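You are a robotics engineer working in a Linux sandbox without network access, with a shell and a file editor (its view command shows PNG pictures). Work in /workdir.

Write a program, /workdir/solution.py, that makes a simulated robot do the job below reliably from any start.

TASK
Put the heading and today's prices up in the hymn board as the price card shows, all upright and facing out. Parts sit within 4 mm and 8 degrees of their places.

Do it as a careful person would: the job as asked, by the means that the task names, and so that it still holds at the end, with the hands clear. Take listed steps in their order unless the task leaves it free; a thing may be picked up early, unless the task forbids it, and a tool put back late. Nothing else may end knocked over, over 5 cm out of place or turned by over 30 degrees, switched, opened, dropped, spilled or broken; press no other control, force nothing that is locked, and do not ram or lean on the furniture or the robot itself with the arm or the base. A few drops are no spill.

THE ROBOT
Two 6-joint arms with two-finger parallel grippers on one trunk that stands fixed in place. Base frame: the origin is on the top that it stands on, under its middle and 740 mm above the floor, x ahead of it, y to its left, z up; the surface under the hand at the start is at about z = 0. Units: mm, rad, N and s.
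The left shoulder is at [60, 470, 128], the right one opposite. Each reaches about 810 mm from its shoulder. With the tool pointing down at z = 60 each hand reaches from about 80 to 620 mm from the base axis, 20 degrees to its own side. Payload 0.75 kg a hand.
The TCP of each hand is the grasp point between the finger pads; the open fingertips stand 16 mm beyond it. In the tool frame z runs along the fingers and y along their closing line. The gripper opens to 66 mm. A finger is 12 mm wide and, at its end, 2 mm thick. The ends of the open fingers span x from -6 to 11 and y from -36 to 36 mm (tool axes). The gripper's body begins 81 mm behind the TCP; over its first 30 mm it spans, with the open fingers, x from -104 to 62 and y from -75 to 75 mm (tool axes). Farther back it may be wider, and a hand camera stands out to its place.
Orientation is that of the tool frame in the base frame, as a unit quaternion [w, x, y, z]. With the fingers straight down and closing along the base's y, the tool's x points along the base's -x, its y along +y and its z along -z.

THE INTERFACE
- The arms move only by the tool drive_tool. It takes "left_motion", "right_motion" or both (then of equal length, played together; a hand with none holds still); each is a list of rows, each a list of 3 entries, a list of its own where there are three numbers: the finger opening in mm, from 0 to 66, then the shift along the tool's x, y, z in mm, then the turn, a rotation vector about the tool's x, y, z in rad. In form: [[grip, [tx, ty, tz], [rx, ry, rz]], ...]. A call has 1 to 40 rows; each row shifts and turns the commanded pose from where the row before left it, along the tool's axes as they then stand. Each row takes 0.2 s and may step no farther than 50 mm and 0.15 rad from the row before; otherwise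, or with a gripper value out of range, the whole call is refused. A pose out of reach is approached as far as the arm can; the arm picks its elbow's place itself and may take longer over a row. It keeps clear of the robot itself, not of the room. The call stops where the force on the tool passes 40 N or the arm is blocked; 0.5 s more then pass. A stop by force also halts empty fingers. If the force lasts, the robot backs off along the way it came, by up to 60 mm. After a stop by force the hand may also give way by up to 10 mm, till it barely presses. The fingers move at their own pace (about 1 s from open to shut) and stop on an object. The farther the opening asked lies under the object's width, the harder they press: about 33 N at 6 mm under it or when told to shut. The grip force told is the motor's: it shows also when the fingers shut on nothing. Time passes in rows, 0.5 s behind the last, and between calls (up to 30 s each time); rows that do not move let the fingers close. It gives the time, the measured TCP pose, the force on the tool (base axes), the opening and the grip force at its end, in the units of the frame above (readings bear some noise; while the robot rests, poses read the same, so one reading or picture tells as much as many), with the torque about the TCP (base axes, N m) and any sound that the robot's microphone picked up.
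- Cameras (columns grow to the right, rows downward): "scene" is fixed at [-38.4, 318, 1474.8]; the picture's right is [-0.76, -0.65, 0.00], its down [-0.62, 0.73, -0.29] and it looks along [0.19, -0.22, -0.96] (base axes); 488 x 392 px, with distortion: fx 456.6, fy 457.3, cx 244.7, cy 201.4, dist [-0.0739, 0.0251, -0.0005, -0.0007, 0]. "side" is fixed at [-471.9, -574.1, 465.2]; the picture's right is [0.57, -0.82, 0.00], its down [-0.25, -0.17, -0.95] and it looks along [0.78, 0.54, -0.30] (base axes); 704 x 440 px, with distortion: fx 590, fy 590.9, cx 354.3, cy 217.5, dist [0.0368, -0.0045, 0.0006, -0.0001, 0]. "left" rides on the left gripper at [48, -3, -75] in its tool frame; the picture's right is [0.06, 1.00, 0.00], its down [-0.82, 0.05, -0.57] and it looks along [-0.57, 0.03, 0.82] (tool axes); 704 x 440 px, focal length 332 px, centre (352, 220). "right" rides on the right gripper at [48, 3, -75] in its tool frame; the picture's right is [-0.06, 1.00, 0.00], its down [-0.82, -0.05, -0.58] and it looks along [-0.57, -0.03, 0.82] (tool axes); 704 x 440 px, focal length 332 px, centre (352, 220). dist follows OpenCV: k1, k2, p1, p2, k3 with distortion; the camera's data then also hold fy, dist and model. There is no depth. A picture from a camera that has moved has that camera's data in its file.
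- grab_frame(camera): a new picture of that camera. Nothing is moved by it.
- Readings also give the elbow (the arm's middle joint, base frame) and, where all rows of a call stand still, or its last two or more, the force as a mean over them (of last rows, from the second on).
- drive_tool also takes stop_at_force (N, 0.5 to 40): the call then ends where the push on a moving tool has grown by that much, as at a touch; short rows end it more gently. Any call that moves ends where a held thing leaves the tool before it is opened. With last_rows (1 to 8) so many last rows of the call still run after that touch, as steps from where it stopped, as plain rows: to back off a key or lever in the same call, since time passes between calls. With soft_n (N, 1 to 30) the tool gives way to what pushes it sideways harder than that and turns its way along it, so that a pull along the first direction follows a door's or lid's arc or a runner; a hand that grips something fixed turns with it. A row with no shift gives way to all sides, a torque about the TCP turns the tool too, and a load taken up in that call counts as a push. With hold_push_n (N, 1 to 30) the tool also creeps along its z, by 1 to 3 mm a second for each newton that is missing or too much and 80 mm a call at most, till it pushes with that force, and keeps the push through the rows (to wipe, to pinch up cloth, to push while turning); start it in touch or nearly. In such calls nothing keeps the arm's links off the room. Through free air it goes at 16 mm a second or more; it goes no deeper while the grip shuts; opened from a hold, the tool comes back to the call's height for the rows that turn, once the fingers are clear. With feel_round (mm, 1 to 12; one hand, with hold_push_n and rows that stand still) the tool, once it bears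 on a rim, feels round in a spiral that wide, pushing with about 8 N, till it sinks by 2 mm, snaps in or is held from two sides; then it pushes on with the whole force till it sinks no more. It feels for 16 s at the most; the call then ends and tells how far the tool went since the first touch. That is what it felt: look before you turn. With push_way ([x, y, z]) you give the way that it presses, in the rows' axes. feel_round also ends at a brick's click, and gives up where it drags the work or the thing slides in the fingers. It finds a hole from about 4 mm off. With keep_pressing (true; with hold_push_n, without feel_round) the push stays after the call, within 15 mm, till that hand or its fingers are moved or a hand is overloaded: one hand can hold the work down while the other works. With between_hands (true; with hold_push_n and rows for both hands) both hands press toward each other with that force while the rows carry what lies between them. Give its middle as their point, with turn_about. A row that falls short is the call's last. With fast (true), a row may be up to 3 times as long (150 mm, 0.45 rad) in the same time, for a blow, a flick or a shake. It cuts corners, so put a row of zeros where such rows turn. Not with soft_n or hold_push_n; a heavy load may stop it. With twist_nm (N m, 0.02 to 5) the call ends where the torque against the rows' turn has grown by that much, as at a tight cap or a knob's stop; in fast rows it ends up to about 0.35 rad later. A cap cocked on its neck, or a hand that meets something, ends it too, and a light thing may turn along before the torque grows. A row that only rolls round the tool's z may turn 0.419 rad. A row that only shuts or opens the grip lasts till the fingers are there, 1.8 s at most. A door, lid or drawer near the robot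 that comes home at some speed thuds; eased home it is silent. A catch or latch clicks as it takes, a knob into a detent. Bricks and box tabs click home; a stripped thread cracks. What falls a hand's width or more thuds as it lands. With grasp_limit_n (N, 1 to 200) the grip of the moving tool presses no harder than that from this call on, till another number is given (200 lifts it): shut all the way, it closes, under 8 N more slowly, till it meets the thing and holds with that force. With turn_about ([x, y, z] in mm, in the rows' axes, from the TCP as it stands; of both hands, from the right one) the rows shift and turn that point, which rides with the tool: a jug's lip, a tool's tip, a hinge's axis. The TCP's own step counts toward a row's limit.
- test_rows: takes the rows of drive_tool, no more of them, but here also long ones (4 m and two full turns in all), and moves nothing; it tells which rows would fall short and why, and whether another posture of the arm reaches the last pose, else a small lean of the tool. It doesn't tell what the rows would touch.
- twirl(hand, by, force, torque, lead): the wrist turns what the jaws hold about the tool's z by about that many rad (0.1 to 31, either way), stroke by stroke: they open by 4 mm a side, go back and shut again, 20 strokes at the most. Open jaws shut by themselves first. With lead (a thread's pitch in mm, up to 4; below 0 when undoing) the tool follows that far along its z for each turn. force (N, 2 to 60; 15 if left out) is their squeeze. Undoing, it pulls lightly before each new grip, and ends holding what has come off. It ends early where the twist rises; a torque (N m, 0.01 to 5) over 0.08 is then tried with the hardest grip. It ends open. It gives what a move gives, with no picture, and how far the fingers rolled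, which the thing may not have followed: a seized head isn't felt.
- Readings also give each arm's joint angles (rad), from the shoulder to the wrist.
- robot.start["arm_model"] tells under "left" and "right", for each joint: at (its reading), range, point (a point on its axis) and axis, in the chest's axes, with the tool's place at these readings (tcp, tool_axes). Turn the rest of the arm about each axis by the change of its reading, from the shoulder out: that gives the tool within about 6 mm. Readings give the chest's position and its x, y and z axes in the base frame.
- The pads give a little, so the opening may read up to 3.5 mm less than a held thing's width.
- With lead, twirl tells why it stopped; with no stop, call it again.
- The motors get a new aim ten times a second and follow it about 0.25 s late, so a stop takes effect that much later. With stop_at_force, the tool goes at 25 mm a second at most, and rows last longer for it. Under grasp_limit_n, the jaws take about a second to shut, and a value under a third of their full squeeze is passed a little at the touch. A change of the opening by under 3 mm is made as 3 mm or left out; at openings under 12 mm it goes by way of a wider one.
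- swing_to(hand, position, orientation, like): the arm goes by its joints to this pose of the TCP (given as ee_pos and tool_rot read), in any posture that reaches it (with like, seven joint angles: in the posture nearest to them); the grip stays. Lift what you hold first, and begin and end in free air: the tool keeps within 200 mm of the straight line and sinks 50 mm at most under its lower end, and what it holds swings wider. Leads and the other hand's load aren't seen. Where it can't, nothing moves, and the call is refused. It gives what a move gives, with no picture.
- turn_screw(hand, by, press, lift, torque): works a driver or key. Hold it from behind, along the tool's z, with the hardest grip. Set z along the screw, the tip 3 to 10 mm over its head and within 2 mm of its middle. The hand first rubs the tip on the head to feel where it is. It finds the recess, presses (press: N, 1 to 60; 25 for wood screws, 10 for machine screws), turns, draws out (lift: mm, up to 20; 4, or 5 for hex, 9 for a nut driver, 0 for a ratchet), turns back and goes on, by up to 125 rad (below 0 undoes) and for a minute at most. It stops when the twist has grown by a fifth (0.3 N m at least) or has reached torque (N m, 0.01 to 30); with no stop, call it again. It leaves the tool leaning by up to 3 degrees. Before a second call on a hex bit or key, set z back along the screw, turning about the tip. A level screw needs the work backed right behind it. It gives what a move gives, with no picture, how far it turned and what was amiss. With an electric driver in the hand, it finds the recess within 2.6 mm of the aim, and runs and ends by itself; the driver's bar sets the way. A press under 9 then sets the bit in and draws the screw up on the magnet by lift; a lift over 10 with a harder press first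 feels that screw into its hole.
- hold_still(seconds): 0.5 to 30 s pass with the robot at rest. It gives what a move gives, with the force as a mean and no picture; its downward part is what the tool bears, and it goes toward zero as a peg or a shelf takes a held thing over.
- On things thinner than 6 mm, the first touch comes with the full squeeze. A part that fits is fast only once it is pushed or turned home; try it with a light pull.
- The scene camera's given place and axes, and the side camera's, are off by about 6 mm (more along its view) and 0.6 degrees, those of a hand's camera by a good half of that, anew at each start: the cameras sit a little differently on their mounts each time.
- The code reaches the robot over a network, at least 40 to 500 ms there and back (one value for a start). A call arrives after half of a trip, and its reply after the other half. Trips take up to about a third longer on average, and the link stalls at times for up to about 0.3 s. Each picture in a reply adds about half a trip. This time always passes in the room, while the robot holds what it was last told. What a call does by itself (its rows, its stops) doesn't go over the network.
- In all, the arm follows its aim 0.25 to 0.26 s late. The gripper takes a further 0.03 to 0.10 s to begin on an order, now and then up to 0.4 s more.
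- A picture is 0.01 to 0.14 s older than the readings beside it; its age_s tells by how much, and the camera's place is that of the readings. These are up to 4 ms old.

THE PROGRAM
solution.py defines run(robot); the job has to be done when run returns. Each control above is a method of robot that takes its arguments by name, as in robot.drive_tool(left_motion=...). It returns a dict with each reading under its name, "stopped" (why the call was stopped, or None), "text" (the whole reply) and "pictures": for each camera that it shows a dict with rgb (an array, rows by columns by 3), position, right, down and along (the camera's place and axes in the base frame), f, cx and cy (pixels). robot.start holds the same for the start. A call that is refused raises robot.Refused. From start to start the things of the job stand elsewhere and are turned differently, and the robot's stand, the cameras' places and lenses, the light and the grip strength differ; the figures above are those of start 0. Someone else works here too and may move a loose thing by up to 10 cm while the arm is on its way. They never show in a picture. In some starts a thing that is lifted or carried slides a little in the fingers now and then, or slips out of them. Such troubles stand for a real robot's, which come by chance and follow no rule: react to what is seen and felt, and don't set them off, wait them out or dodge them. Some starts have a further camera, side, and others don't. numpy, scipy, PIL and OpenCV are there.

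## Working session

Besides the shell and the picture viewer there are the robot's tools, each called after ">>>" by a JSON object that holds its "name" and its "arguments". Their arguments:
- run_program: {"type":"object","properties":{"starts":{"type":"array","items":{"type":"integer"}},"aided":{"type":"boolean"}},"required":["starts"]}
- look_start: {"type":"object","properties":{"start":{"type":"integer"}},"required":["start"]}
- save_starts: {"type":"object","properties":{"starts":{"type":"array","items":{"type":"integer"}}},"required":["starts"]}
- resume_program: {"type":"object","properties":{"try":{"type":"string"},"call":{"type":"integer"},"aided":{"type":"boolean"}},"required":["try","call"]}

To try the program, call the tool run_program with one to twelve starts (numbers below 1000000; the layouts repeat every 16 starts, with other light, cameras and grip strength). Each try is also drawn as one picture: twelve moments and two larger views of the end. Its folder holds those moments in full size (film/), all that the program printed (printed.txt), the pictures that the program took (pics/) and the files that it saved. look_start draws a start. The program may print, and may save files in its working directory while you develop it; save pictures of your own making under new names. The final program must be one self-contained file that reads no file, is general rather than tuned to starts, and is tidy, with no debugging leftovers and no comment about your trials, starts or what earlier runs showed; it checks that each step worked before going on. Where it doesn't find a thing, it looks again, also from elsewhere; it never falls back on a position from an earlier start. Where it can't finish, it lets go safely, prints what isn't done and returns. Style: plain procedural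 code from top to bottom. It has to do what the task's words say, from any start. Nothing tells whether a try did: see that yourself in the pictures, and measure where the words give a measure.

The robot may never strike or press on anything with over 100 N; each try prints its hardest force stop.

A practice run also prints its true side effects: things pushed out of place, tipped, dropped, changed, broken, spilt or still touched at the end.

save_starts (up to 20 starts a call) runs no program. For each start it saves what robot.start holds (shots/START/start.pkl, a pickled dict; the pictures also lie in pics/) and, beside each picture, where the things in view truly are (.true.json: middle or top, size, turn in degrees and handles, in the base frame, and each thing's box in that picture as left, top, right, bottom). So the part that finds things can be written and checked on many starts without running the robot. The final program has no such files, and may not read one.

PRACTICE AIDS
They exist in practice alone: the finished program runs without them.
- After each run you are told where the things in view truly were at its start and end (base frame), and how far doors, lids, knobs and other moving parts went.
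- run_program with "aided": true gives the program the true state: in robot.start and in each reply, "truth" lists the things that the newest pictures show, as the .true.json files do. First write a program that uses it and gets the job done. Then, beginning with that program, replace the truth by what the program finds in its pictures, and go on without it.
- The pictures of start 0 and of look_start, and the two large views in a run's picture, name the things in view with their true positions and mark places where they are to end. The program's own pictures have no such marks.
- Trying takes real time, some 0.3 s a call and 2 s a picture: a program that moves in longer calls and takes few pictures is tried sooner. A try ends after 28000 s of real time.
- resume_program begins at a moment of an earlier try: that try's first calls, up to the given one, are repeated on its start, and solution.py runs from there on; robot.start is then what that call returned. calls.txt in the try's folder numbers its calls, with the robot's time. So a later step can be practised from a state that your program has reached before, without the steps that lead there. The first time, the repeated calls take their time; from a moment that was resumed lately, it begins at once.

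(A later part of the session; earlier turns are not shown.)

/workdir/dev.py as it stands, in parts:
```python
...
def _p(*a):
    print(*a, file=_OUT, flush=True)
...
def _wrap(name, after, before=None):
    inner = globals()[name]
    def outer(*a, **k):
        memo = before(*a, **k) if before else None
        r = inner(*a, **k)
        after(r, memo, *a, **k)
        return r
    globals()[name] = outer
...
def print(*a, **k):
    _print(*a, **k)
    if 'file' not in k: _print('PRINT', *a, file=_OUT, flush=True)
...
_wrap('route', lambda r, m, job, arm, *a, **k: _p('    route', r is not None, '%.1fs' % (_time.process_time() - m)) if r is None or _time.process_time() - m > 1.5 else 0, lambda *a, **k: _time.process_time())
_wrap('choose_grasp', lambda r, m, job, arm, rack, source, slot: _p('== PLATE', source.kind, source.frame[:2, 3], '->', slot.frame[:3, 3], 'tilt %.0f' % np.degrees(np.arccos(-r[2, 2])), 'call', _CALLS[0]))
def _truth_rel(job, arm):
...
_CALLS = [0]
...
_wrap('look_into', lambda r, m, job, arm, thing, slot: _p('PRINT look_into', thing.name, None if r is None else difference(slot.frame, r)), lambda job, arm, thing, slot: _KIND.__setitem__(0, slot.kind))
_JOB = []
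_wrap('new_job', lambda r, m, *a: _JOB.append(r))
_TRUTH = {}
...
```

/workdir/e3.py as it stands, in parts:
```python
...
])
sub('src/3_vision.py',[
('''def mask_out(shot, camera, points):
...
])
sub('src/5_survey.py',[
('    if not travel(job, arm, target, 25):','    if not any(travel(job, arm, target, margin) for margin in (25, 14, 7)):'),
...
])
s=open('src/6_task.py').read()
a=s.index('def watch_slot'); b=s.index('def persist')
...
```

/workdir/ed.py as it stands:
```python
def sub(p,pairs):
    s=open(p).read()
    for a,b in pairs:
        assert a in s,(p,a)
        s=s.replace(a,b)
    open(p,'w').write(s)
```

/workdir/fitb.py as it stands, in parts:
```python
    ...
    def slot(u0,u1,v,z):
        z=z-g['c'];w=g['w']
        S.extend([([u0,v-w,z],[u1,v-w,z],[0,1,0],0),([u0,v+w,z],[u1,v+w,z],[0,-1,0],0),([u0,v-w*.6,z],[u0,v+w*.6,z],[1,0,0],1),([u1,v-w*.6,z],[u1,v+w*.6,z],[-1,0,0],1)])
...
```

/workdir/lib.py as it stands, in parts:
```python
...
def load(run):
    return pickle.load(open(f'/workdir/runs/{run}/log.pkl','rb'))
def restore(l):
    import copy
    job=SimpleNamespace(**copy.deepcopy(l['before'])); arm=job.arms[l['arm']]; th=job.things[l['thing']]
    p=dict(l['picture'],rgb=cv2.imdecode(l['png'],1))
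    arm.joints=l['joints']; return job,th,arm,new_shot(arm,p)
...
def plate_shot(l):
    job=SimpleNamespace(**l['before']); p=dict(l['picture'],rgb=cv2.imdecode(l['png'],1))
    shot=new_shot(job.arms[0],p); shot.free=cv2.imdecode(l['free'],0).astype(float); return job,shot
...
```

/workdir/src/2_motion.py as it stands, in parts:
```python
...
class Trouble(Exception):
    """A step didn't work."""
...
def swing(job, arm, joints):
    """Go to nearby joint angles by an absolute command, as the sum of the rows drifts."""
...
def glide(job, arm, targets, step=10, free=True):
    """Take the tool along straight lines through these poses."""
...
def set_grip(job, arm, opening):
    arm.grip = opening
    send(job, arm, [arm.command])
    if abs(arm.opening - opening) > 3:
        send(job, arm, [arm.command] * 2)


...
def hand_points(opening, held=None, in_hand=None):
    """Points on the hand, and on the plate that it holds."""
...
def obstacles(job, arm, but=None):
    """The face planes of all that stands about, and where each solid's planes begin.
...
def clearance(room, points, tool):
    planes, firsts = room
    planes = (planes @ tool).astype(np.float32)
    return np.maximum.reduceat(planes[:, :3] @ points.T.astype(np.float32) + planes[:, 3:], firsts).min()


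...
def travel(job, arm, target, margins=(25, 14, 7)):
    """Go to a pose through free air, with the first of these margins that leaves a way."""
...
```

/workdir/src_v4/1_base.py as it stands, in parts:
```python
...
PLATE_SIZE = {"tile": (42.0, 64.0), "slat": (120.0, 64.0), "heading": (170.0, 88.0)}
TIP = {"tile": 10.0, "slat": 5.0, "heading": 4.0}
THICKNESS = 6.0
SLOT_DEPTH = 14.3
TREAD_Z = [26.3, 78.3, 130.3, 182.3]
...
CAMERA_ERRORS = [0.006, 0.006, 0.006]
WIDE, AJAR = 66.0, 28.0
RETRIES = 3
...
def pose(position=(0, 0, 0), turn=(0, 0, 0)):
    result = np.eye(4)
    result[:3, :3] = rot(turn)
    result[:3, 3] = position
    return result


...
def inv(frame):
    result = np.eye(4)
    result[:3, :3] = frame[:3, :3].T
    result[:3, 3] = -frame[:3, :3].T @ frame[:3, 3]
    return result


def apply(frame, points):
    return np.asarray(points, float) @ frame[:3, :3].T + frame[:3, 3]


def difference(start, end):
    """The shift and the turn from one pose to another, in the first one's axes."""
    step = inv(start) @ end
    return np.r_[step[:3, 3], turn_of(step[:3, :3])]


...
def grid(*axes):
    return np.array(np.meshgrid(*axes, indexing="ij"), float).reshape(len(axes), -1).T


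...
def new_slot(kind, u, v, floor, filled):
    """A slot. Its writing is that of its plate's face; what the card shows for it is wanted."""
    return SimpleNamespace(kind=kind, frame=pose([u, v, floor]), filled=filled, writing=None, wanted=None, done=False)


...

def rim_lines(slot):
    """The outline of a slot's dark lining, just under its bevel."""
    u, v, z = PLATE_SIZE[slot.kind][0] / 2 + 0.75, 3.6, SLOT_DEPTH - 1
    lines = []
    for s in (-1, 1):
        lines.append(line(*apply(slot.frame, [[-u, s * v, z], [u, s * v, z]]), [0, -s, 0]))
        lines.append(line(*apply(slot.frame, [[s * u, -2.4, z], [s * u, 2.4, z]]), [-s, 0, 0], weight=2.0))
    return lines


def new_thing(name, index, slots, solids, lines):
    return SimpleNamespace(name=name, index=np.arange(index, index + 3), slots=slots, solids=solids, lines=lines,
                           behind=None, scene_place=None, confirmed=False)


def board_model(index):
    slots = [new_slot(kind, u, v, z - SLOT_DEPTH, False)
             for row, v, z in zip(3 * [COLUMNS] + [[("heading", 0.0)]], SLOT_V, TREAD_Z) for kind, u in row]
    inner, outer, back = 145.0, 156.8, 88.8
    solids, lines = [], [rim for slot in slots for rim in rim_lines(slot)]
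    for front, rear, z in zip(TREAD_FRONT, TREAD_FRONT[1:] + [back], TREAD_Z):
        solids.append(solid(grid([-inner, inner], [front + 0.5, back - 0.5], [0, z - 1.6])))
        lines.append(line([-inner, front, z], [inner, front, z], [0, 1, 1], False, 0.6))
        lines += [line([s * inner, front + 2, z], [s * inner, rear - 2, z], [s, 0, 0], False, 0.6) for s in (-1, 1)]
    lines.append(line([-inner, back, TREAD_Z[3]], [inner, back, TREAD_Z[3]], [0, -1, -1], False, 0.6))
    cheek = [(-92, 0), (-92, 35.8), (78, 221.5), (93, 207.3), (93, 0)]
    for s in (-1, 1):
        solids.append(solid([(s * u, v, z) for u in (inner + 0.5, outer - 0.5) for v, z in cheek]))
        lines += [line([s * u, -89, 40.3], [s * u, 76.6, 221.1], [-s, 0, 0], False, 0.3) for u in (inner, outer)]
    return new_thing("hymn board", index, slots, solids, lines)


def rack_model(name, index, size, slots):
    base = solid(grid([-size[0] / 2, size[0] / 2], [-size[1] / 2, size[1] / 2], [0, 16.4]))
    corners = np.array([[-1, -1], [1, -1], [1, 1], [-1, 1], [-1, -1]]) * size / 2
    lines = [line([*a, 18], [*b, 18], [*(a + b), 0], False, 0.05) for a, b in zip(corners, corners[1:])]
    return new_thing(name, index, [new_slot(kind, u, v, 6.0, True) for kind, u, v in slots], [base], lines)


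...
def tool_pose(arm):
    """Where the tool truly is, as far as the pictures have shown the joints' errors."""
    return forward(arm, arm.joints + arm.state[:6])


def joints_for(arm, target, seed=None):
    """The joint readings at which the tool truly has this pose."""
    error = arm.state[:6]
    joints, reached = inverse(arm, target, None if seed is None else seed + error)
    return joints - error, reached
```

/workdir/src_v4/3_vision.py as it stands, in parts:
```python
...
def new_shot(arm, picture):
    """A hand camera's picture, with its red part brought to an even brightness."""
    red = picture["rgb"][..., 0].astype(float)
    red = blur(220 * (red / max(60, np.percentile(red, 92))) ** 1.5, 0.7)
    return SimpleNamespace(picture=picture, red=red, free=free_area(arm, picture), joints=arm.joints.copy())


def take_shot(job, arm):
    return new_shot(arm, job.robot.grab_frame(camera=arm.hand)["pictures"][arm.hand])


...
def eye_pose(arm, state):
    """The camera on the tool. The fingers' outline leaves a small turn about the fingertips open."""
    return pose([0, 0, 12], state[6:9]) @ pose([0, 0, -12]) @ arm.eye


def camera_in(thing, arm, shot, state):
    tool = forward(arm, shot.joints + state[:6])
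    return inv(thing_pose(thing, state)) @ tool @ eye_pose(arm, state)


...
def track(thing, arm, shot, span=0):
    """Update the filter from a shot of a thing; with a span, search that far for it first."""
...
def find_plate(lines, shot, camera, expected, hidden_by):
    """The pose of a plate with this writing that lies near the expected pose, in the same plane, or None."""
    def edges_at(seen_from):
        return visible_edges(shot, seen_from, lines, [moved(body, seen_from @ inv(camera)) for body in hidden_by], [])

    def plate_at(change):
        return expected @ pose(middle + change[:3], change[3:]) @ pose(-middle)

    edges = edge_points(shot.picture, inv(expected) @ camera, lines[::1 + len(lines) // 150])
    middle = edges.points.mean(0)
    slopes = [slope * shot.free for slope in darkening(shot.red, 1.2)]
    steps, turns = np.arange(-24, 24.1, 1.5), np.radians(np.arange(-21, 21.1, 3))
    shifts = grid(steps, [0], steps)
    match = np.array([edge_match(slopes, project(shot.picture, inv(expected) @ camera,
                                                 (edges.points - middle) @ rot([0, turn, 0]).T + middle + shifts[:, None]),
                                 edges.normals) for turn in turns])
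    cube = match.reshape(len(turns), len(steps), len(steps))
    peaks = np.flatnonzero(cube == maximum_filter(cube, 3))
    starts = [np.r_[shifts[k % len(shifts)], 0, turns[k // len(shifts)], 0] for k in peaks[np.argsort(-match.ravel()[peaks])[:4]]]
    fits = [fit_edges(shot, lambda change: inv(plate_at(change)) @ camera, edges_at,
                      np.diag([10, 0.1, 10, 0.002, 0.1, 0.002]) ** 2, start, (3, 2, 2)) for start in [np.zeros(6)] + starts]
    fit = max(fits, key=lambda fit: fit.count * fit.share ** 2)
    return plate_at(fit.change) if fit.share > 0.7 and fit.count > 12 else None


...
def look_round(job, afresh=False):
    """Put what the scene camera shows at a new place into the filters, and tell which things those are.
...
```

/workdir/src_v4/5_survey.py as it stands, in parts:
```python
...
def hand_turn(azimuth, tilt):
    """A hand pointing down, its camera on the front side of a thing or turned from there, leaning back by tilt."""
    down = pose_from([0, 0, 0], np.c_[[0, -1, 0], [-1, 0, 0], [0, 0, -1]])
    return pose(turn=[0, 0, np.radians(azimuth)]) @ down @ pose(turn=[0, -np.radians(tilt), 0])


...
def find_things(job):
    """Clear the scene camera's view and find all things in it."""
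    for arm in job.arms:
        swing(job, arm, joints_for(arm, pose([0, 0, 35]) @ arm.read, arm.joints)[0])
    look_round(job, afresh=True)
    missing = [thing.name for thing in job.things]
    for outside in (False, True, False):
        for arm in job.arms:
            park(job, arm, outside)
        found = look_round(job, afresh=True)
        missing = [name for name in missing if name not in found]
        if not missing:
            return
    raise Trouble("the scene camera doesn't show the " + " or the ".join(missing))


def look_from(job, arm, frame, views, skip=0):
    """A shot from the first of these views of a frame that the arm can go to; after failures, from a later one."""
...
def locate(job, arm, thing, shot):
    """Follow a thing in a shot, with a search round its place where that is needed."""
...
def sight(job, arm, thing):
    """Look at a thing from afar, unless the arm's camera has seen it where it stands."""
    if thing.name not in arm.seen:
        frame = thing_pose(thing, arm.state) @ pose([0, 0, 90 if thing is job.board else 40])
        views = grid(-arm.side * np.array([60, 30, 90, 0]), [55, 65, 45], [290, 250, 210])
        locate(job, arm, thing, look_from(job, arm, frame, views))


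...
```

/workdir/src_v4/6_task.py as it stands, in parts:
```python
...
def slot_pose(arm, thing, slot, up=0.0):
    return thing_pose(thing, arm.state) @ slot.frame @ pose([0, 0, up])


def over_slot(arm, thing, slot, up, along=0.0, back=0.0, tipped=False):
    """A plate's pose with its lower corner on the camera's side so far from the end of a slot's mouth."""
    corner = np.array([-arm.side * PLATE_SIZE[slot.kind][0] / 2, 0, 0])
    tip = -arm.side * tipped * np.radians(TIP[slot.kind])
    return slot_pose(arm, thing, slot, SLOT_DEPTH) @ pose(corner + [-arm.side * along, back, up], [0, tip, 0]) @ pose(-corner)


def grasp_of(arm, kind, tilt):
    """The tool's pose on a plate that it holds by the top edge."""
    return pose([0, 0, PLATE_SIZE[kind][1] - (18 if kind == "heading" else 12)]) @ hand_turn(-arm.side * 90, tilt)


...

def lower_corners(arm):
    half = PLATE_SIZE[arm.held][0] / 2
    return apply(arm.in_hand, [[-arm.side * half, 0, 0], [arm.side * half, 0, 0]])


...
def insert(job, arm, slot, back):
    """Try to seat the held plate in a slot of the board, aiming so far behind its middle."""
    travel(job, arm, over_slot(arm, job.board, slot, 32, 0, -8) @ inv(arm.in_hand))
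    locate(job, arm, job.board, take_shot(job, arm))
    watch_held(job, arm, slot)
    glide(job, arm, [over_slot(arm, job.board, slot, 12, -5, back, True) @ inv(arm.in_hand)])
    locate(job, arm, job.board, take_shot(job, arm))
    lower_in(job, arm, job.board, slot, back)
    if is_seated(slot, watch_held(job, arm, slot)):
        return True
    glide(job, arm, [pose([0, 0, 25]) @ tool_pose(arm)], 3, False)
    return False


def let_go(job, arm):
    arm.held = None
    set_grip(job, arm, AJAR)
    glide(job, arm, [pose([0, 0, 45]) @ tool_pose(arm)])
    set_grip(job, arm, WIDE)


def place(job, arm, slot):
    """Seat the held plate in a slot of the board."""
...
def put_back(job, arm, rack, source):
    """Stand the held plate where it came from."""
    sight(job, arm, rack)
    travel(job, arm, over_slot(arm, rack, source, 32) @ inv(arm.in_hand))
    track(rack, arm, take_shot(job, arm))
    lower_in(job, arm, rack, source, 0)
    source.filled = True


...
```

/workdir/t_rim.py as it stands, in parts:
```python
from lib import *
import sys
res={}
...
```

View /workdir/v/m.png

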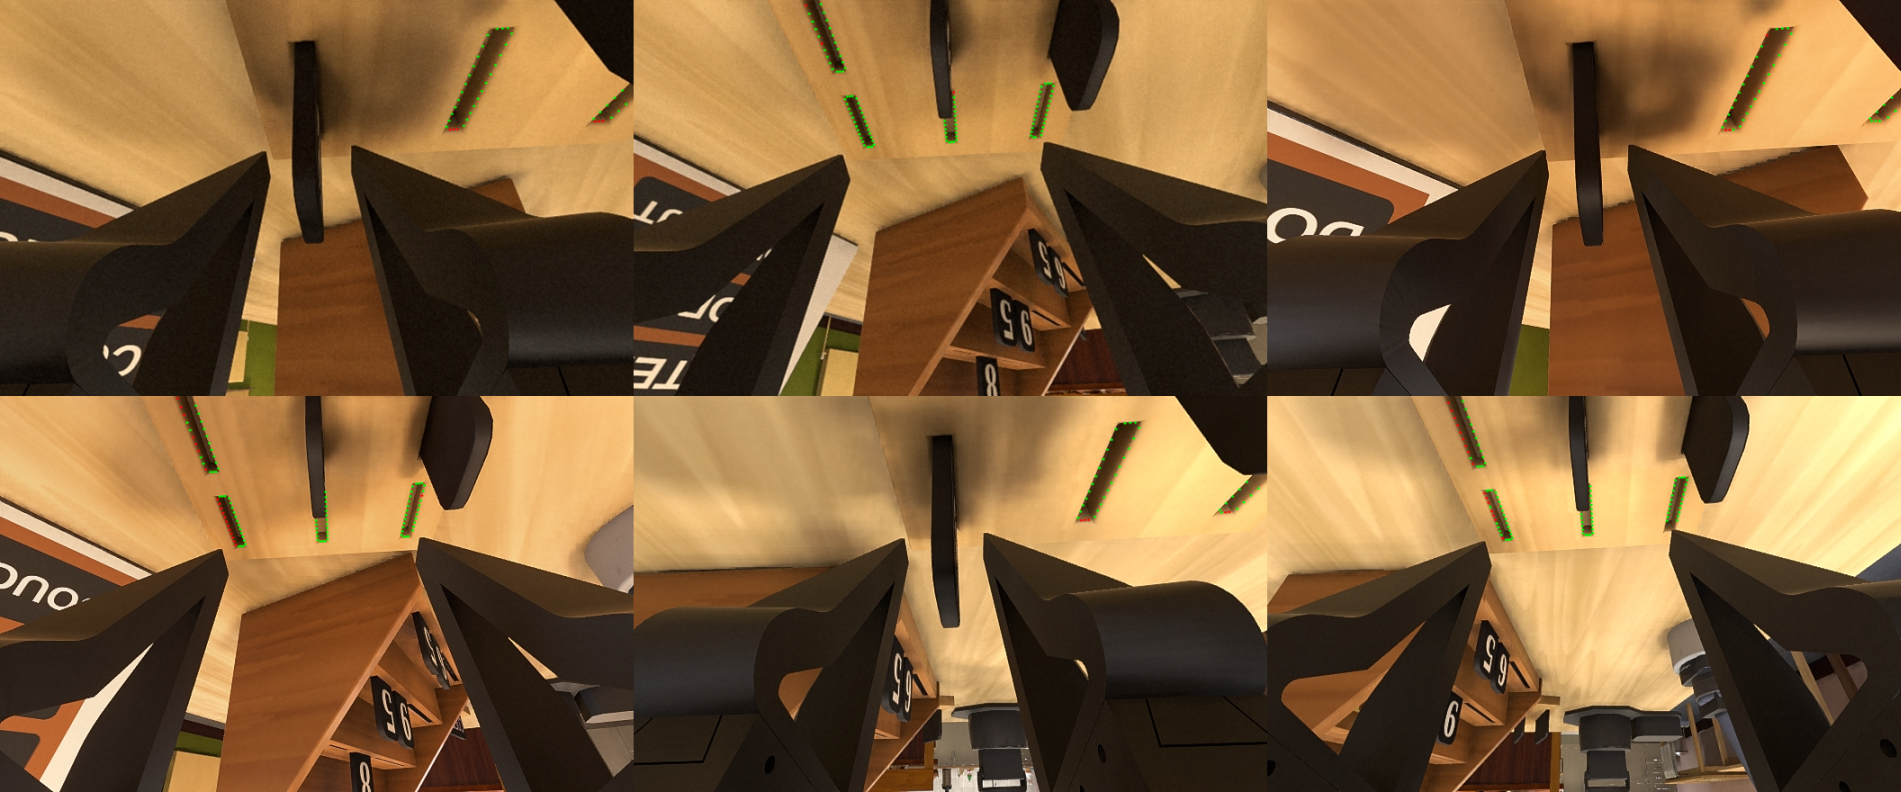

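```bash
cd /workdir && python - <<'E'
from ed import sub
sub('src/1_base.py',[
('''TIP = {"tile": 10.0, "slat": 5.0, "heading": 4.0}
''','''TIP = {"tile": 10.0, "slat": 5.0, "heading": 4.0}
GRIP_DEPTHS = {"tile": [12], "slat": [24, 18, 12], "heading": [40, 29, 18]}
'''),
('WIDE, AJAR = 66.0, 28.0','WIDE, AJAR, LOOSE = 66.0, 28.0, 20.0'),
('''def rim_lines(slot):
    """The outline of a slot's dark lining, just under its bevel."""
    u, v, z = PLATE_SIZE[slot.kind][0] / 2 + 0.75, 3.6, SLOT_DEPTH - 1
''','''def rim_lines(slot, z, weight):
    """The outline of a slot's dark inside, just under its bevel."""
    u, v = PLATE_SIZE[slot.kind][0] / 2 + 0.75, 3.6
'''),
('[0, -s, 0]))','[0, -s, 0], weight=weight))'),
('[-s, 0, 0], weight=2.0))\n    return lines','[-s, 0, 0], weight=2 * weight))\n    return lines'),
('for rim in rim_lines(slot)]','for rim in rim_lines(slot, SLOT_DEPTH - 1, 1.0)]'),
('''    return new_thing(name, index, [new_slot(kind, u, v, 6.0, True) for kind, u, v in slots], [base], lines)
''','''    slots = [new_slot(kind, u, v, 6.0, True) for kind, u, v in slots]
    return new_thing(name, index, slots, [base], lines + [rim for slot in slots for rim in rim_lines(slot, 11, 0.15)])
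''')])
sub('src/3_vision.py',[
('''    steps, turns = np.arange(-24, 24.1, 1.5), np.radians(np.arange(-21, 21.1, 3))
    shifts = grid(steps, [0], steps)
''','''    across, down, turns = np.arange(-24, 25, 1.5), np.arange(-54, 19, 1.5), np.radians(np.arange(-21, 22, 3))
    shifts = grid(across, [0], down)
'''),
('''    cube = match.reshape(len(turns), len(steps), len(steps))
    peaks = np.flatnonzero(cube == maximum_filter(cube, 3))
''','''    cube = match.reshape(len(turns), len(across), len(down))
    peaks = np.flatnonzero(cube == maximum_filter(cube, 3))
''')])
sub('src/5_survey.py',[
('''        swing(job, arm, joints_for(arm, pose([0, 0, 35]) @ arm.read, arm.joints)[0])
''','''        raised, reached = joints_for(arm, pose([0, 0, 35]) @ arm.read, arm.joints)
        swing(job, arm, raised if reached else arm.joints - [0, 0.07, 0, 0, 0, 0])
''')])
s=open('src/6_task.py').read()
a=s.index('def grasp_of'); b=s.index('def lower_corners')
s=s[:a]+'''def overlap(kind, grasp):
    """How far the fingertips reach down over a plate, and so how far it can slide in them."""
    return PLATE_SIZE[kind][1] - grasp[2, 3] + 16


def hovering(arm, thing, slot, grasp):
    """The tool's pose at which a plate is above a slot, however far it has slid."""
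    return over_slot(arm, thing, slot, overlap(slot.kind, grasp) + 4, 0, -8) @ grasp


def choose_grasp(job, arm, rack, source, slot):
    """The tool's pose on a plate's top edge: deep, with room and a bent elbow both at the rack and at the board."""
    room, best, most = obstacles(job, arm, source), None, -np.inf
    for depth, tilt in grid(GRIP_DEPTHS[source.kind], range(-15, 50, 5)):
        grasp = pose([0, 0, PLATE_SIZE[source.kind][1] - depth]) @ hand_turn(-arm.side * 90, tilt)
        at_rack = [slot_pose(arm, rack, source, up) @ grasp for up in (-2, depth + 23, depth + 58)]
        at_board = [slot_pose(arm, job.board, slot, -2) @ grasp, hovering(arm, job.board, slot, grasp)]
        at_board += [over_slot(arm, job.board, slot, up, tipped=True) @ grasp for up in (-8, 18)]
        postures = [joints_for(arm, tool) for tool in at_rack + at_board]
        space = min(clearance(room, hand_points(opening), tool)
                    for opening, tools in ((AJAR, at_rack), (LOOSE, at_board)) for tool in tools)
        stretch = max(0, 1.0 - min(joints[2] for joints, _ in postures))
        worth = min(space, 6) + min(space, 14) / 4 - 15 * stretch - abs(tilt - 3) / 15 + depth / 5
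        if space > 2 and all(reached for _, reached in postures) and worth > most:
            best, most = grasp, worth
    if best is None:
        raise Trouble("it is out of reach")
    return best


def settle(job, arm, target, points, tolerance):
    """Close in on a pose till these points of the tool are near enough to their places, anew from above where it sticks."""
    for attempt in range(7):
        if attempt in (2, 4, 6):
            glide(job, arm, [pose([0, 0, 8]) @ target], free=False)
        glide(job, arm, [target])
        miss = (apply(tool_pose(arm), points) - apply(target, points)) * [1, 1, 0.4]
        miss = np.linalg.norm(miss, axis=1).max()
        if miss < tolerance * (1 + attempt / 8):
            break
    if miss > 4 * tolerance:
        raise Trouble(f"the {arm.hand} hand doesn't get to its place")


def let_go(job, arm):
    rise = overlap(arm.held, inv(arm.in_hand)) + 17
    arm.held = None
    set_grip(job, arm, LOOSE)
    glide(job, arm, [pose([0, 0, rise]) @ tool_pose(arm)])
    set_grip(job, arm, WIDE)


def pick(job, arm, rack, source, slot):
    """Take a plate out of the rack, held so that it can go into a slot of the board."""
    look_round(job)
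    sight(job, arm, job.board)
    sight(job, arm, rack)
    grasp = choose_grasp(job, arm, rack, source, slot)
    clear = overlap(source.kind, grasp)
    travel(job, arm, slot_pose(arm, rack, source, clear + 34) @ grasp)
    if not track(rack, arm, take_shot(job, arm)):
        frame = slot_pose(arm, rack, source, 30)
        locate(job, arm, rack, look_from(job, arm, frame, grid([0, -30, 30, -60, 60], [60, 70], [220, 260])))
        travel(job, arm, slot_pose(arm, rack, source, clear + 34) @ grasp)
    set_grip(job, arm, AJAR)
    glide(job, arm, [slot_pose(arm, rack, source, clear + 7) @ grasp])
    settle(job, arm, slot_pose(arm, rack, source) @ grasp, np.zeros((1, 3)), 1.0)
    track(rack, arm, take_shot(job, arm))
    set_grip(job, arm, 0)
    shift = difference(grasp, inv(slot_pose(arm, rack, source)) @ tool_pose(arm))
    arm.held, arm.in_hand = source.kind, inv(grasp @ pose(shift[:3] * [1, 0, 1], shift[3:] * [0, 1, 0]))
    if not 1.5 < arm.opening < 9:
        let_go(job, arm)
        raise Trouble("the fingers didn't get it")
    source.filled = False
    glide(job, arm, [pose([0, 0, up]) @ tool_pose(arm) for up in (18, 40)], 5, False)


'''+s[b:]
open('src/6_task.py','w').write(s)
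sub('src/6_task.py',[
('''def let_go(job, arm):
    arm.held = None
    set_grip(job, arm, AJAR)
    glide(job, arm, [pose([0, 0, 45]) @ tool_pose(arm)])
    set_grip(job, arm, WIDE)


''',''),
('travel(job, arm, over_slot(arm, job.board, slot, 32, 0, -8) @ inv(arm.in_hand))','travel(job, arm, hovering(arm, job.board, slot, inv(arm.in_hand)))'),
('travel(job, arm, over_slot(arm, rack, source, 32) @ inv(arm.in_hand))','travel(job, arm, hovering(arm, rack, source, inv(arm.in_hand)))')])
sub('dev.py',[("'tilt %.0f' % np.degrees(np.arccos(-r[2, 2])),","'tilt %.0f depth %.0f' % (np.degrees(np.arccos(-r[2, 2])), PLATE_SIZE[source.kind][1] - r[2, 3]),"),
("_JOB = []\n","_wrap('settle', lambda r, m, job, arm, target, points, tol: _p('   SETTLE', arm.held, _CALLS[0] - m, '%.2f' % (np.linalg.norm((apply(tool_pose(arm), points) - apply(target, points)) * [1, 1, 0.4], axis=1).max() / tol)), lambda *a: _CALLS[0])\n_JOB = []\n")])
E
sh mk.sh; cat > t_re.py <<'E'
from lib import *
import sys
from multiprocessing import Pool
def one(run):
    L=load(run); out=[]; t0=time.process_time(); n=0
    for k,l in enumerate(L):
        if l['thing']<0:
            job,shot=plate_shot(l); r=find_plate(l['lines'],shot,l['camera'],l['expected'],l['others']); n+=1
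            if (r is None)!=(l['found'] is None) or r is not None and np.abs(difference(r,l['found'])[:3]).max()>1: out.append((k,'plate',None if r is None else difference(l['expected'],r),l['found'] is not None))
        elif l['thing'] in (1,2):
            job,th,arm,shot=restore(l); arm.opening=l['opening']; shot=new_shot(arm,shot.picture)
            th.lines=th.lines+[rim for slot in th.slots for rim in rim_lines(slot,11,.15)]
            ok=track(th,arm,shot,0 if th.name in arm.seen else 60)
            d=difference(camera_in(th,arm,shot,l['state'])@inv(eye_pose(arm,l['state'])),camera_in(th,arm,shot,arm.state)@inv(eye_pose(arm,arm.state)))
            if ok!=l['ok'] or np.abs(d[:3]).max()>1: out.append((k,th.name,ok,l['ok'],d[:3]))
    return run,out,time.process_time()-t0
if __name__=='__main__':
    runs=[r.split('/')[-1] for r in sorted(_g.glob('runs/025*'))]+['021_start155']
    for r in Pool(4).map(one,runs): print(r)
E
sed -i 's/^import sys$/import sys,glob as _g/' t_re.py; nproc; timeout 570 python t_re.py
```

```text
2
('025_start100', [], 11.969965261)
('025_start101', [], 11.234995478999998)
('025_start102', [], 11.376256034999999)
('025_start103', [], 11.609611372000002)
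('025_start106', [], 10.882407261)
('025_start107', [], 10.885207126000001)
('025_start108', [], 10.826304939999998)
('025_start110', [], 10.930141159999998)
('025_start111', [], 11.061647299999997)
('025_start112', [], 10.963752052)
('025_start113', [(121, 'plate', array([ -0.33,  -0.02, -30.58,  -0.  ,  -0.  ,   0.  ]), False), (127, 'plate', array([  4.26,  -0.01, -30.83,  -0.  ,  -0.06,   0.  ]), False)], 11.637999852)
('025_start147', [], 11.322886389)
('021_start155', [(121, 'plate', array([  7.44,  -0.01, -35.21,   0.  ,  -0.  ,   0.  ]), False), (123, 'plate', array([-14.95,  -0.  , -35.14,   0.  ,  -0.  ,  -0.  ]), False), (124, 'slat rack', False, True, array([-1.14,  6.72,  7.52])), (129, 'slat rack', True, False, array([-1.16,  5.27,  9.98]))], 15.538380451999998)
```

```bash
cd /workdir && python - <<'E'
from ed import sub
sub('src/3_vision.py',[("fit.share > 0.7 and fit.count > 12 else None","fit.share > 0.7 and fit.count > max(12, len(lines) / 5) else None")])
E
sh mk.sh; sed -i "s/runs=\[r.split.*/runs=['025_start113','021_start155','025_start103','025_start147']/" t_re.py; python t_re.py; python - <<'E'
from lib import *
for run in ['025_start113','025_start100']:
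    print([(l['kind'][0],len(l['lines'])) for l in load(run) if l['thing']<0][::3])
E
```

```text
('025_start113', [(121, 'plate', array([ -0.33,  -0.02, -30.58,  -0.  ,  -0.  ,   0.  ]), False), (127, 'plate', array([  4.26,  -0.01, -30.83,  -0.  ,  -0.06,   0.  ]), False)], 11.952887476999999)
('021_start155', [(124, 'slat rack', False, True, array([-1.14,  6.72,  7.52])), (129, 'slat rack', True, False, array([-1.16,  5.27,  9.98]))], 15.884327545000001)
('025_start103', [], 11.523708029)
('025_start147', [], 11.66413257)
[('t', 64), ('t', 66), ('t', 64), ('t', 66), ('t', 66), ('t', 61), ('s', 340), ('s', 256), ('s', 125), ('h', 223), ('h', 223)]
[('t', 64), ('t', 66), ('t', 65), ('t', 66), ('t', 65), ('t', 65), ('t', 62), ('s', 343), ('s', 254), ('s', 126), ('h', 223)]
```

>>> {"name": "run_program", "arguments": {"starts": [114,115,117,118,119,120,121,122], "aided": true}}

```text
start 114: the program ran to its end; ended at 814 s after 419 calls; force stops 0; side effects: none; picture: runs/027_start114/film.png
truly, at the start (base frame, mm): hymn board middle [264.0, 45.0, 111.0], turned -91.0 degrees; heading board middle [525.0, 355.0, 50.0], turned -90.0 degrees; tea slat middle [475.0, 355.0, 38.0], turned -90.0 degrees; number eight tile middle [311.0, -179.0, 38.0], turned -67.0 degrees; number zero tile middle [279.0, -258.0, 38.0], turned -67.0 degrees; coffee slat middle [325.0, 355.0, 38.0], turned -90.0 degrees; number nine tile middle [248.0, -337.0, 38.0], turned -67.0 degrees; number five tile middle [335.0, -234.0, 38.0], turned -67.0 degrees; doughnut slat middle [425.0, 355.0, 38.0], turned -90.0 degrees; number six tile middle [256.0, -203.0, 38.0], turned -67.0 degrees; number five tile middle [201.0, -226.0, 38.0], turned -67.0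 degrees; number two tile middle [358.0, -289.0, 38.0], turned -67.0 degrees; number three tile middle [224.0, -281.0, 38.0], turned -67.0 degrees; number seven tile middle [303.0, -313.0, 38.0], turned -67.0 degrees; number rack middle [279.0, -258.0, 9.0], turned -67.0 degrees; cocoa slat middle [375.0, 355.0, 38.0], turned -90.0 degrees
truly, at the end (base frame, mm): hymn board middle [264.0, 45.0, 111.0], turned -91.0 degrees; heading board middle [339.0, 44.0, 212.0], turned -91.0 degrees; tea slat middle [290.0, 118.0, 148.0], turned -91.0 degrees; number eight tile middle [288.0, 20.0, 148.0], turned -90.0 degrees; number zero tile middle [287.0, -31.0, 148.0], turned -90.0 degrees; coffee slat middle [239.0, 117.0, 96.0], turned -91.0 degrees; number nine tile middle [238.0, 20.0, 96.0], turned -90.0 degrees; number five tile middle [238.0, -32.0, 96.0], turned -91.0 degrees; doughnut slat middle [190.0, 119.0, 44.0], turned -91.0 degrees; number six tile middle [189.0, 21.0, 44.0], turned -90.0 degrees; number five tile middle [187.0, -30.0, 44.0], turned -90.0 degrees; number three tile middle [223.0, -284.0, 38.0], turned -66.0 degrees; number rack middle [278.0, -259.0, 9.0], turned -66.0 degrees; number seven tile middle [302.0, -314.0, 38.0], turned -66.0 degrees; number two tile middle [357.0, -290.0, 38.0], turned -66.0 degrees
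The heading and all prices are up.

start 115: the program ran to its end; ended at 700 s after 421 calls; force stops 0; side effects: none; picture: runs/027_start115/film.png
truly, at the start (base frame, mm): hymn board middle [338.0, 60.0, 111.0], turned -88.0 degrees; heading board middle [403.0, 341.0, 50.0], turned -107.0 degrees; tea slat middle [355.0, 355.0, 38.0], turned -107.0 degrees; number eight tile middle [329.0, -175.0, 38.0], turned -68.0 degrees; number zero tile middle [295.0, -252.0, 38.0], turned -68.0 degrees; coffee slat middle [212.0, 399.0, 38.0], turned -107.0 degrees; number nine tile middle [261.0, -330.0, 38.0], turned -68.0 degrees; number five tile middle [351.0, -230.0, 38.0], turned -68.0 degrees; doughnut slat middle [307.0, 370.0, 38.0], turned -107.0 degrees; number six tile middle [273.0, -197.0, 38.0], turned -68.0 degrees; number five tile middle [217.0, -219.0, 38.0], turned -68.0 degrees; number three tile middle [239.0, -274.0, 38.0], turned -68.0 degrees; number rack middle [295.0, -252.0, 9.0], turned -68.0 degrees; number two tile middle [373.0, -286.0, 38.0], turned -68.0 degrees; number seven tile middle [317.0, -308.0, 38.0], turned -68.0 degrees; cocoa slat middle [259.0, 385.0, 38.0], turned -107.0 degrees
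truly, at the end (base frame, mm): hymn board middle [338.0, 60.0, 111.0], turned -88.0 degrees; heading board middle [413.0, 62.0, 212.0], turned -88.0 degrees; tea slat middle [360.0, 132.0, 148.0], turned -88.0 degrees; number eight tile middle [364.0, 35.0, 148.0], turned -88.0 degrees; number zero tile middle [366.0, -16.0, 148.0], turned -88.0 degrees; coffee slat middle [310.0, 130.0, 96.0], turned -88.0 degrees; number nine tile middle [314.0, 34.0, 96.0], turned -88.0 degrees; number five tile middle [265.0, -21.0, 44.0], turned -88.0 degrees; doughnut slat middle [260.0, 129.0, 44.0], turned -88.0 degrees; number six tile middle [264.0, 32.0, 44.0], turned -88.0 degrees; number five tile middle [315.0, -18.0, 96.0], turned -88.0 degrees; number three tile middle [239.0, -275.0, 38.0], turned -69.0 degrees; cocoa slat middle [259.0, 385.0, 38.0], turned -107.0 degrees; number rack middle [294.0, -253.0, 9.0], turned -69.0 degrees; number seven tile middle [316.0, -309.0, 38.0], turned -69.0 degrees; slat rack middle [307.0, 370.0, 9.0], turned -107.0 degrees
The heading and all prices are up.

start 117: the program ran to its end; ended at 714 s after 450 calls; force stops 0; side effects: none; picture: runs/027_start117/film.png
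truly, at the start (base frame, mm): hymn board middle [243.0, 95.0, 111.0], turned -99.0 degrees; heading board middle [407.0, 433.0, 50.0], turned -83.0 degrees; tea slat middle [357.0, 427.0, 38.0], turned -83.0 degrees; number eight tile middle [318.0, -141.0, 38.0], turned -64.0 degrees; number zero tile middle [291.0, -222.0, 38.0], turned -64.0 degrees; coffee slat middle [208.0, 407.0, 38.0], turned -83.0 degrees; number nine tile middle [264.0, -302.0, 38.0], turned -64.0 degrees; number five tile middle [345.0, -195.0, 38.0], turned -64.0 degrees; doughnut slat middle [308.0, 420.0, 38.0], turned -83.0 degrees; number six tile middle [265.0, -168.0, 38.0], turned -64.0 degrees; number five tile middle [211.0, -194.0, 38.0], turned -64.0 degrees; cocoa slat middle [258.0, 414.0, 38.0], turned -83.0 degrees; number three tile middle [237.0, -248.0, 38.0], turned -64.0 degrees; number rack middle [291.0, -222.0, 9.0], turned -64.0 degrees; number two tile middle [371.0, -249.0, 38.0], turned -64.0 degrees; slat rack middle [308.0, 420.0, 9.0], turned -83.0 degrees
truly, at the end (base frame, mm): hymn board middle [243.0, 95.0, 111.0], turned -99.0 degrees; heading board middle [317.0, 84.0, 212.0], turned -99.0 degrees; tea slat middle [279.0, 162.0, 148.0], turned -99.0 degrees; number eight tile middle [263.0, 67.0, 148.0], turned -99.0 degrees; number zero tile middle [255.0, 15.0, 148.0], turned -99.0 degrees; coffee slat middle [230.0, 171.0, 96.0], turned -99.0 degrees; number nine tile middle [214.0, 74.0, 96.0], turned -99.0 degrees; number five tile middle [206.0, 23.0, 96.0], turned -99.0 degrees; doughnut slat middle [180.0, 178.0, 44.0], turned -99.0 degrees; number six tile middle [164.0, 82.0, 44.0], turned -99.0 degrees; number five tile middle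 [157.0, 32.0, 44.0], turned -99.0 degrees; number three tile middle [239.0, -249.0, 38.0], turned -64.0 degrees; cocoa slat middle [256.0, 414.0, 38.0], turned -82.0 degrees; number rack middle [293.0, -222.0, 9.0], turned -64.0 degrees; number seven tile middle [319.0, -276.0, 38.0], turned -64.0 degrees; slat rack middle [305.0, 420.0, 9.0], turned -82.0 degrees
The heading and all prices are up.

start 118: the program ran to its end; ended at 728 s after 421 calls; force stops 0; side effects: none; picture: runs/027_start118/film.png
truly, at the start (base frame, mm): hymn board middle [286.0, 38.0, 111.0], turned -87.0 degrees; heading board middle [528.0, 356.0, 50.0], turned -81.0 degrees; tea slat middle [478.0, 348.0, 38.0], turned -81.0 degrees; number eight tile middle [252.0, -182.0, 38.0], turned -74.0 degrees; number zero tile middle [210.0, -256.0, 38.0], turned -74.0 degrees; coffee slat middle [330.0, 324.0, 38.0], turned -81.0 degrees; number nine tile middle [169.0, -330.0, 38.0], turned -74.0 degrees; number five tile middle [268.0, -240.0, 38.0], turned -74.0 degrees; doughnut slat middle [429.0, 340.0, 38.0], turned -81.0 degrees; number six tile middle [194.0, -199.0, 38.0], turned -74.0 degrees; number five tile middle [137.0, -215.0, 38.0], turned -74.0 degrees; price card middle [527.0, -228.0, 133.0], turned -97.0 degrees; number two tile middle [284.0, -298.0, 38.0], turned -74.0 degrees; cocoa slat middle [380.0, 332.0, 38.0], turned -81.0 degrees; number rack middle [210.0, -256.0, 9.0], turned -74.0 degrees; number seven tile middle [227.0, -314.0, 38.0], turned -74.0 degrees
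truly, at the end (base frame, mm): hymn board middle [286.0, 38.0, 111.0], turned -87.0 degrees; heading board middle [362.0, 42.0, 212.0], turned -87.0 degrees; tea slat middle [308.0, 111.0, 148.0], turned -87.0 degrees; number eight tile middle [313.0, 14.0, 148.0], turned -87.0 degrees; number zero tile middle [316.0, -37.0, 148.0], turned -87.0 degrees; coffee slat middle [258.0, 108.0, 96.0], turned -87.0 degrees; number nine tile middle [263.0, 13.0, 96.0], turned -87.0 degrees; number five tile middle [266.0, -40.0, 96.0], turned -87.0 degrees; doughnut slat middle [208.0, 105.0, 44.0], turned -87.0 degrees; number six tile middle [213.0, 10.0, 44.0], turned -87.0 degrees; number five tile middle [216.0, -43.0, 44.0], turned -87.0 degrees; number three tile middle [154.0, -273.0, 38.0], turned -74.0 degrees; number seven tile middle [228.0, -315.0, 38.0], turned -74.0 degrees; number rack middle [212.0, -257.0, 9.0], turned -74.0 degrees; number two tile middle [286.0, -298.0, 38.0], turned -74.0 degrees; cocoa slat middle [380.0, 332.0, 38.0], turned -81.0 degrees
The heading and all prices are up.

start 119: the program ran to its end; ended at 847 s after 437 calls; force stops 0; side effects: none; picture: runs/027_start119/film.png
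truly, at the start (base frame, mm): hymn board middle [188.0, 108.0, 111.0], turned -83.0 degrees; heading board middle [407.0, 448.0, 50.0], turned -77.0 degrees; tea slat middle [358.0, 437.0, 38.0], turned -77.0 degrees; number eight tile middle [285.0, -169.0, 38.0], turned -113.0 degrees; number zero tile middle [206.0, -201.0, 38.0], turned -113.0 degrees; coffee slat middle [212.0, 404.0, 38.0], turned -77.0 degrees; number nine tile middle [127.0, -233.0, 38.0], turned -113.0 degrees; number five tile middle [261.0, -225.0, 38.0], turned -113.0 degrees; doughnut slat middle [309.0, 426.0, 38.0], turned -77.0 degrees; number six tile middle [229.0, -146.0, 38.0], turned -113.0 degrees; number five tile middle [174.0, -122.0, 38.0], turned -113.0 degrees; number three tile middle [151.0, -178.0, 38.0], turned -113.0 degrees; number rack middle [206.0, -201.0, 9.0], turned -113.0 degrees; cocoa slat middle [261.0, 415.0, 38.0], turned -77.0 degrees; number seven tile middle [183.0, -256.0, 38.0], turned -113.0 degrees; number two tile middle [238.0, -280.0, 38.0], turned -113.0 degrees
truly, at the end (base frame, mm): hymn board middle [188.0, 108.0, 111.0], turned -83.0 degrees; heading board middle [263.0, 117.0, 212.0], turned -83.0 degrees; tea slat middle [205.0, 182.0, 148.0], turned -83.0 degrees; number eight tile middle [216.0, 87.0, 148.0], turned -83.0 degrees; number zero tile middle [222.0, 35.0, 148.0], turned -83.0 degrees; coffee slat middle [155.0, 176.0, 96.0], turned -83.0 degrees; number nine tile middle [166.0, 81.0, 96.0], turned -83.0 degrees; number five tile middle [123.0, 22.0, 44.0], turned -83.0 degrees; doughnut slat middle [106.0, 170.0, 44.0], turned -83.0 degrees; number six tile middle [116.0, 74.0, 44.0], turned -83.0 degrees;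 number five tile middle [173.0, 29.0, 96.0], turned -83.0 degrees; number three tile middle [151.0, -178.0, 38.0], turned -113.0 degrees; number seven tile middle [183.0, -256.0, 38.0], turned -113.0 degrees; number two tile middle [239.0, -279.0, 38.0], turned -113.0 degrees; number rack middle [206.0, -201.0, 9.0], turned -113.0 degrees; cocoa slat middle [260.0, 415.0, 38.0], turned -77.0 degrees
The heading and all prices are up.

start 120: the program ran to its end; ended at 716 s after 412 calls; force stops 0; side effects: none; picture: runs/027_start120/film.png
truly, at the start (base frame, mm): hymn board middle [309.0, -59.0, 111.0], turned -94.0 degrees; heading board middle [383.0, 269.0, 50.0], turned -89.0 degrees; tea slat middle [333.0, 268.0, 38.0], turned -89.0 degrees; number eight tile middle [333.0, -294.0, 38.0], turned -83.0 degrees; number zero tile middle [281.0, -361.0, 38.0], turned -83.0 degrees; coffee slat middle [183.0, 267.0, 38.0], turned -89.0 degrees; number nine tile middle [229.0, -428.0, 38.0], turned -83.0 degrees; number five tile middle [340.0, -353.0, 38.0], turned -83.0 degrees; doughnut slat middle [283.0, 268.0, 38.0], turned -89.0 degrees; number six tile middle [274.0, -301.0, 38.0], turned -83.0 degrees; number five tile middle [214.0, -308.0, 38.0], turned -83.0 degrees; number three tile middle [221.0, -368.0, 38.0], turned -83.0 degrees; cocoa slat middle [233.0, 267.0, 38.0], turned -89.0 degrees; number rack middle [281.0, -361.0, 9.0], turned -83.0 degrees; number seven tile middle [288.0, -420.0, 38.0], turned -83.0 degrees; slat rack middle [283.0, 268.0, 9.0], turned -89.0 degrees
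truly, at the end (base frame, mm): hymn board middle [309.0, -59.0, 111.0], turned -94.0 degrees; heading board middle [384.0, -63.0, 212.0], turned -94.0 degrees; tea slat middle [339.0, 11.0, 148.0], turned -94.0 degrees; number eight tile middle [333.0, -86.0, 148.0], turned -94.0 degrees; number zero tile middle [329.0, -137.0, 148.0], turned -93.0 degrees; coffee slat middle [289.0, 14.0, 96.0], turned -94.0 degrees; number nine tile middle [283.0, -83.0, 96.0], turned -93.0 degrees; number five tile middle [230.0, -131.0, 44.0], turned -94.0 degrees; doughnut slat middle [239.0, 18.0, 44.0], turned -94.0 degrees; number six tile middle [233.0, -80.0, 44.0], turned -93.0 degrees; number five tile middle [279.0, -134.0, 96.0], turned -93.0 degrees; cocoa slat middle [233.0, 267.0, 38.0], turned -89.0 degrees; number three tile middle [220.0, -368.0, 38.0], turned -83.0 degrees; slat rack middle [283.0, 268.0, 9.0], turned -89.0 degrees; number rack middle [280.0, -361.0, 9.0], turned -83.0 degrees; number seven tile middle [287.0, -420.0, 38.0], turned -83.0 degrees
The heading and all prices are up.

start 121: the program ran to its end; ended at 751 s after 428 calls; force stops 0; side effects: none; picture: runs/027_start121/film.png
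truly, at the start (base frame, mm): hymn board middle [258.0, 55.0, 111.0], turned -94.0 degrees; heading board middle [402.0, 350.0, 50.0], turned -104.0 degrees; tea slat middle [354.0, 362.0, 38.0], turned -104.0 degrees; number eight tile middle [274.0, -203.0, 38.0], turned -102.0 degrees; number zero tile middle [203.0, -250.0, 38.0], turned -102.0 degrees; coffee slat middle [208.0, 400.0, 38.0], turned -104.0 degrees; number nine tile middle [132.0, -296.0, 38.0], turned -102.0 degrees; number five tile middle [262.0, -262.0, 38.0], turned -102.0 degrees; doughnut slat middle [305.0, 375.0, 38.0], turned -104.0 degrees; number six tile middle [216.0, -191.0, 38.0], turned -102.0 degrees; number five tile middle [157.0, -178.0, 38.0], turned -102.0 degrees; number two tile middle [249.0, -321.0, 38.0], turned -102.0 degrees; number rack middle [203.0, -250.0, 9.0], turned -102.0 degrees; number three tile middle [144.0, -237.0, 38.0], turned -102.0 degrees; number seven tile middle [191.0, -308.0, 38.0], turned -102.0 degrees; price card middle [546.0, -310.0, 133.0], turned -95.0 degrees
truly, at the end (base frame, mm): hymn board middle [258.0, 55.0, 111.0], turned -94.0 degrees; heading board middle [333.0, 50.0, 212.0], turned -93.0 degrees; tea slat middle [300.0, 377.0, 21.0], turned -104.0 degrees; number eight tile middle [281.0, 29.0, 148.0], turned -94.0 degrees; number zero tile middle [278.0, -22.0, 148.0], turned -94.0 degrees; coffee slat middle [238.0, 128.0, 96.0], turned -94.0 degrees; number nine tile middle [231.0, 31.0, 96.0], turned -94.0 degrees; number five tile middle [178.0, -17.0, 44.0], turned -94.0 degrees; doughnut slat middle [187.0, 131.0, 44.0], turned -93.0 degrees; number six tile middle [181.0, 35.0, 44.0], turned -94.0 degrees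; number five tile middle [228.0, -19.0, 96.0], turned -94.0 degrees; number three tile middle [141.0, -236.0, 38.0], turned -102.0 degrees; number seven tile middle [188.0, -307.0, 38.0], turned -102.0 degrees; number rack middle [200.0, -249.0, 9.0], turned -102.0 degrees; number two tile middle [247.0, -320.0, 38.0], turned -102.0 degrees; cocoa slat middle [255.0, 388.0, 38.0], turned -104.0 degrees
it slipped out of the fingers
Not done: the top row's slat

start 122: the program ran to its end; ended at 661 s after 445 calls; force stops 0; side effects: none; picture: runs/027_start122/film.png
truly, at the start (base frame, mm): hymn board middle [283.0, -64.0, 111.0], turned -91.0 degrees; heading board middle [308.0, 254.0, 50.0], turned -89.0 degrees; tea slat middle [258.0, 252.0, 38.0], turned -89.0 degrees; number eight tile middle [325.0, -280.0, 38.0], turned -84.0 degrees; number zero tile middle [272.0, -347.0, 38.0], turned -84.0 degrees; coffee slat middle [108.0, 249.0, 38.0], turned -89.0 degrees; number nine tile middle [219.0, -413.0, 38.0], turned -84.0 degrees; number five tile middle [332.0, -340.0, 38.0], turned -84.0 degrees; doughnut slat middle [208.0, 251.0, 38.0], turned -89.0 degrees; number six tile middle [266.0, -287.0, 38.0], turned -84.0 degrees; number five tile middle [206.0, -293.0, 38.0], turned -84.0 degrees; number two tile middle [338.0, -400.0, 38.0], turned -84.0 degrees; number seven tile middle [278.0, -406.0, 38.0], turned -84.0 degrees; price card middle [510.0, -384.0, 133.0], turned -93.0 degrees; number three tile middle [212.0, -353.0, 38.0], turned -84.0 degrees; number rack middle [272.0, -347.0, 9.0], turned -84.0 degrees
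truly, at the end (base frame, mm): hymn board middle [283.0, -64.0, 111.0], turned -91.0 degrees; heading board middle [358.0, -65.0, 212.0], turned -91.0 degrees; tea slat middle [309.0, 8.0, 148.0], turned -91.0 degrees; number eight tile middle [308.0, -90.0, 148.0], turned -91.0 degrees; number zero tile middle [307.0, -141.0, 148.0], turned -91.0 degrees; coffee slat middle [260.0, 9.0, 96.0], turned -91.0 degrees; number nine tile middle [257.0, -89.0, 96.0], turned -91.0 degrees; number five tile middle [207.0, -139.0, 44.0], turned -91.0 degrees; doughnut slat middle [210.0, 10.0, 44.0], turned -91.0 degrees; number six tile middle [208.0, -87.0, 44.0], turned -91.0 degrees; number five tile middle [257.0, -140.0, 96.0], turned -91.0 degrees; cocoa slat middle [158.0, 250.0, 38.0], turned -89.0 degrees; slat rack middle [208.0, 251.0, 9.0], turned -89.0 degrees; number three tile middle [213.0, -353.0, 38.0], turned -84.0 degrees; number rack middle [273.0, -347.0, 9.0], turned -84.0 degrees; number seven tile middle [279.0, -406.0, 38.0], turned -84.0 degrees
The heading and all prices are up.
```

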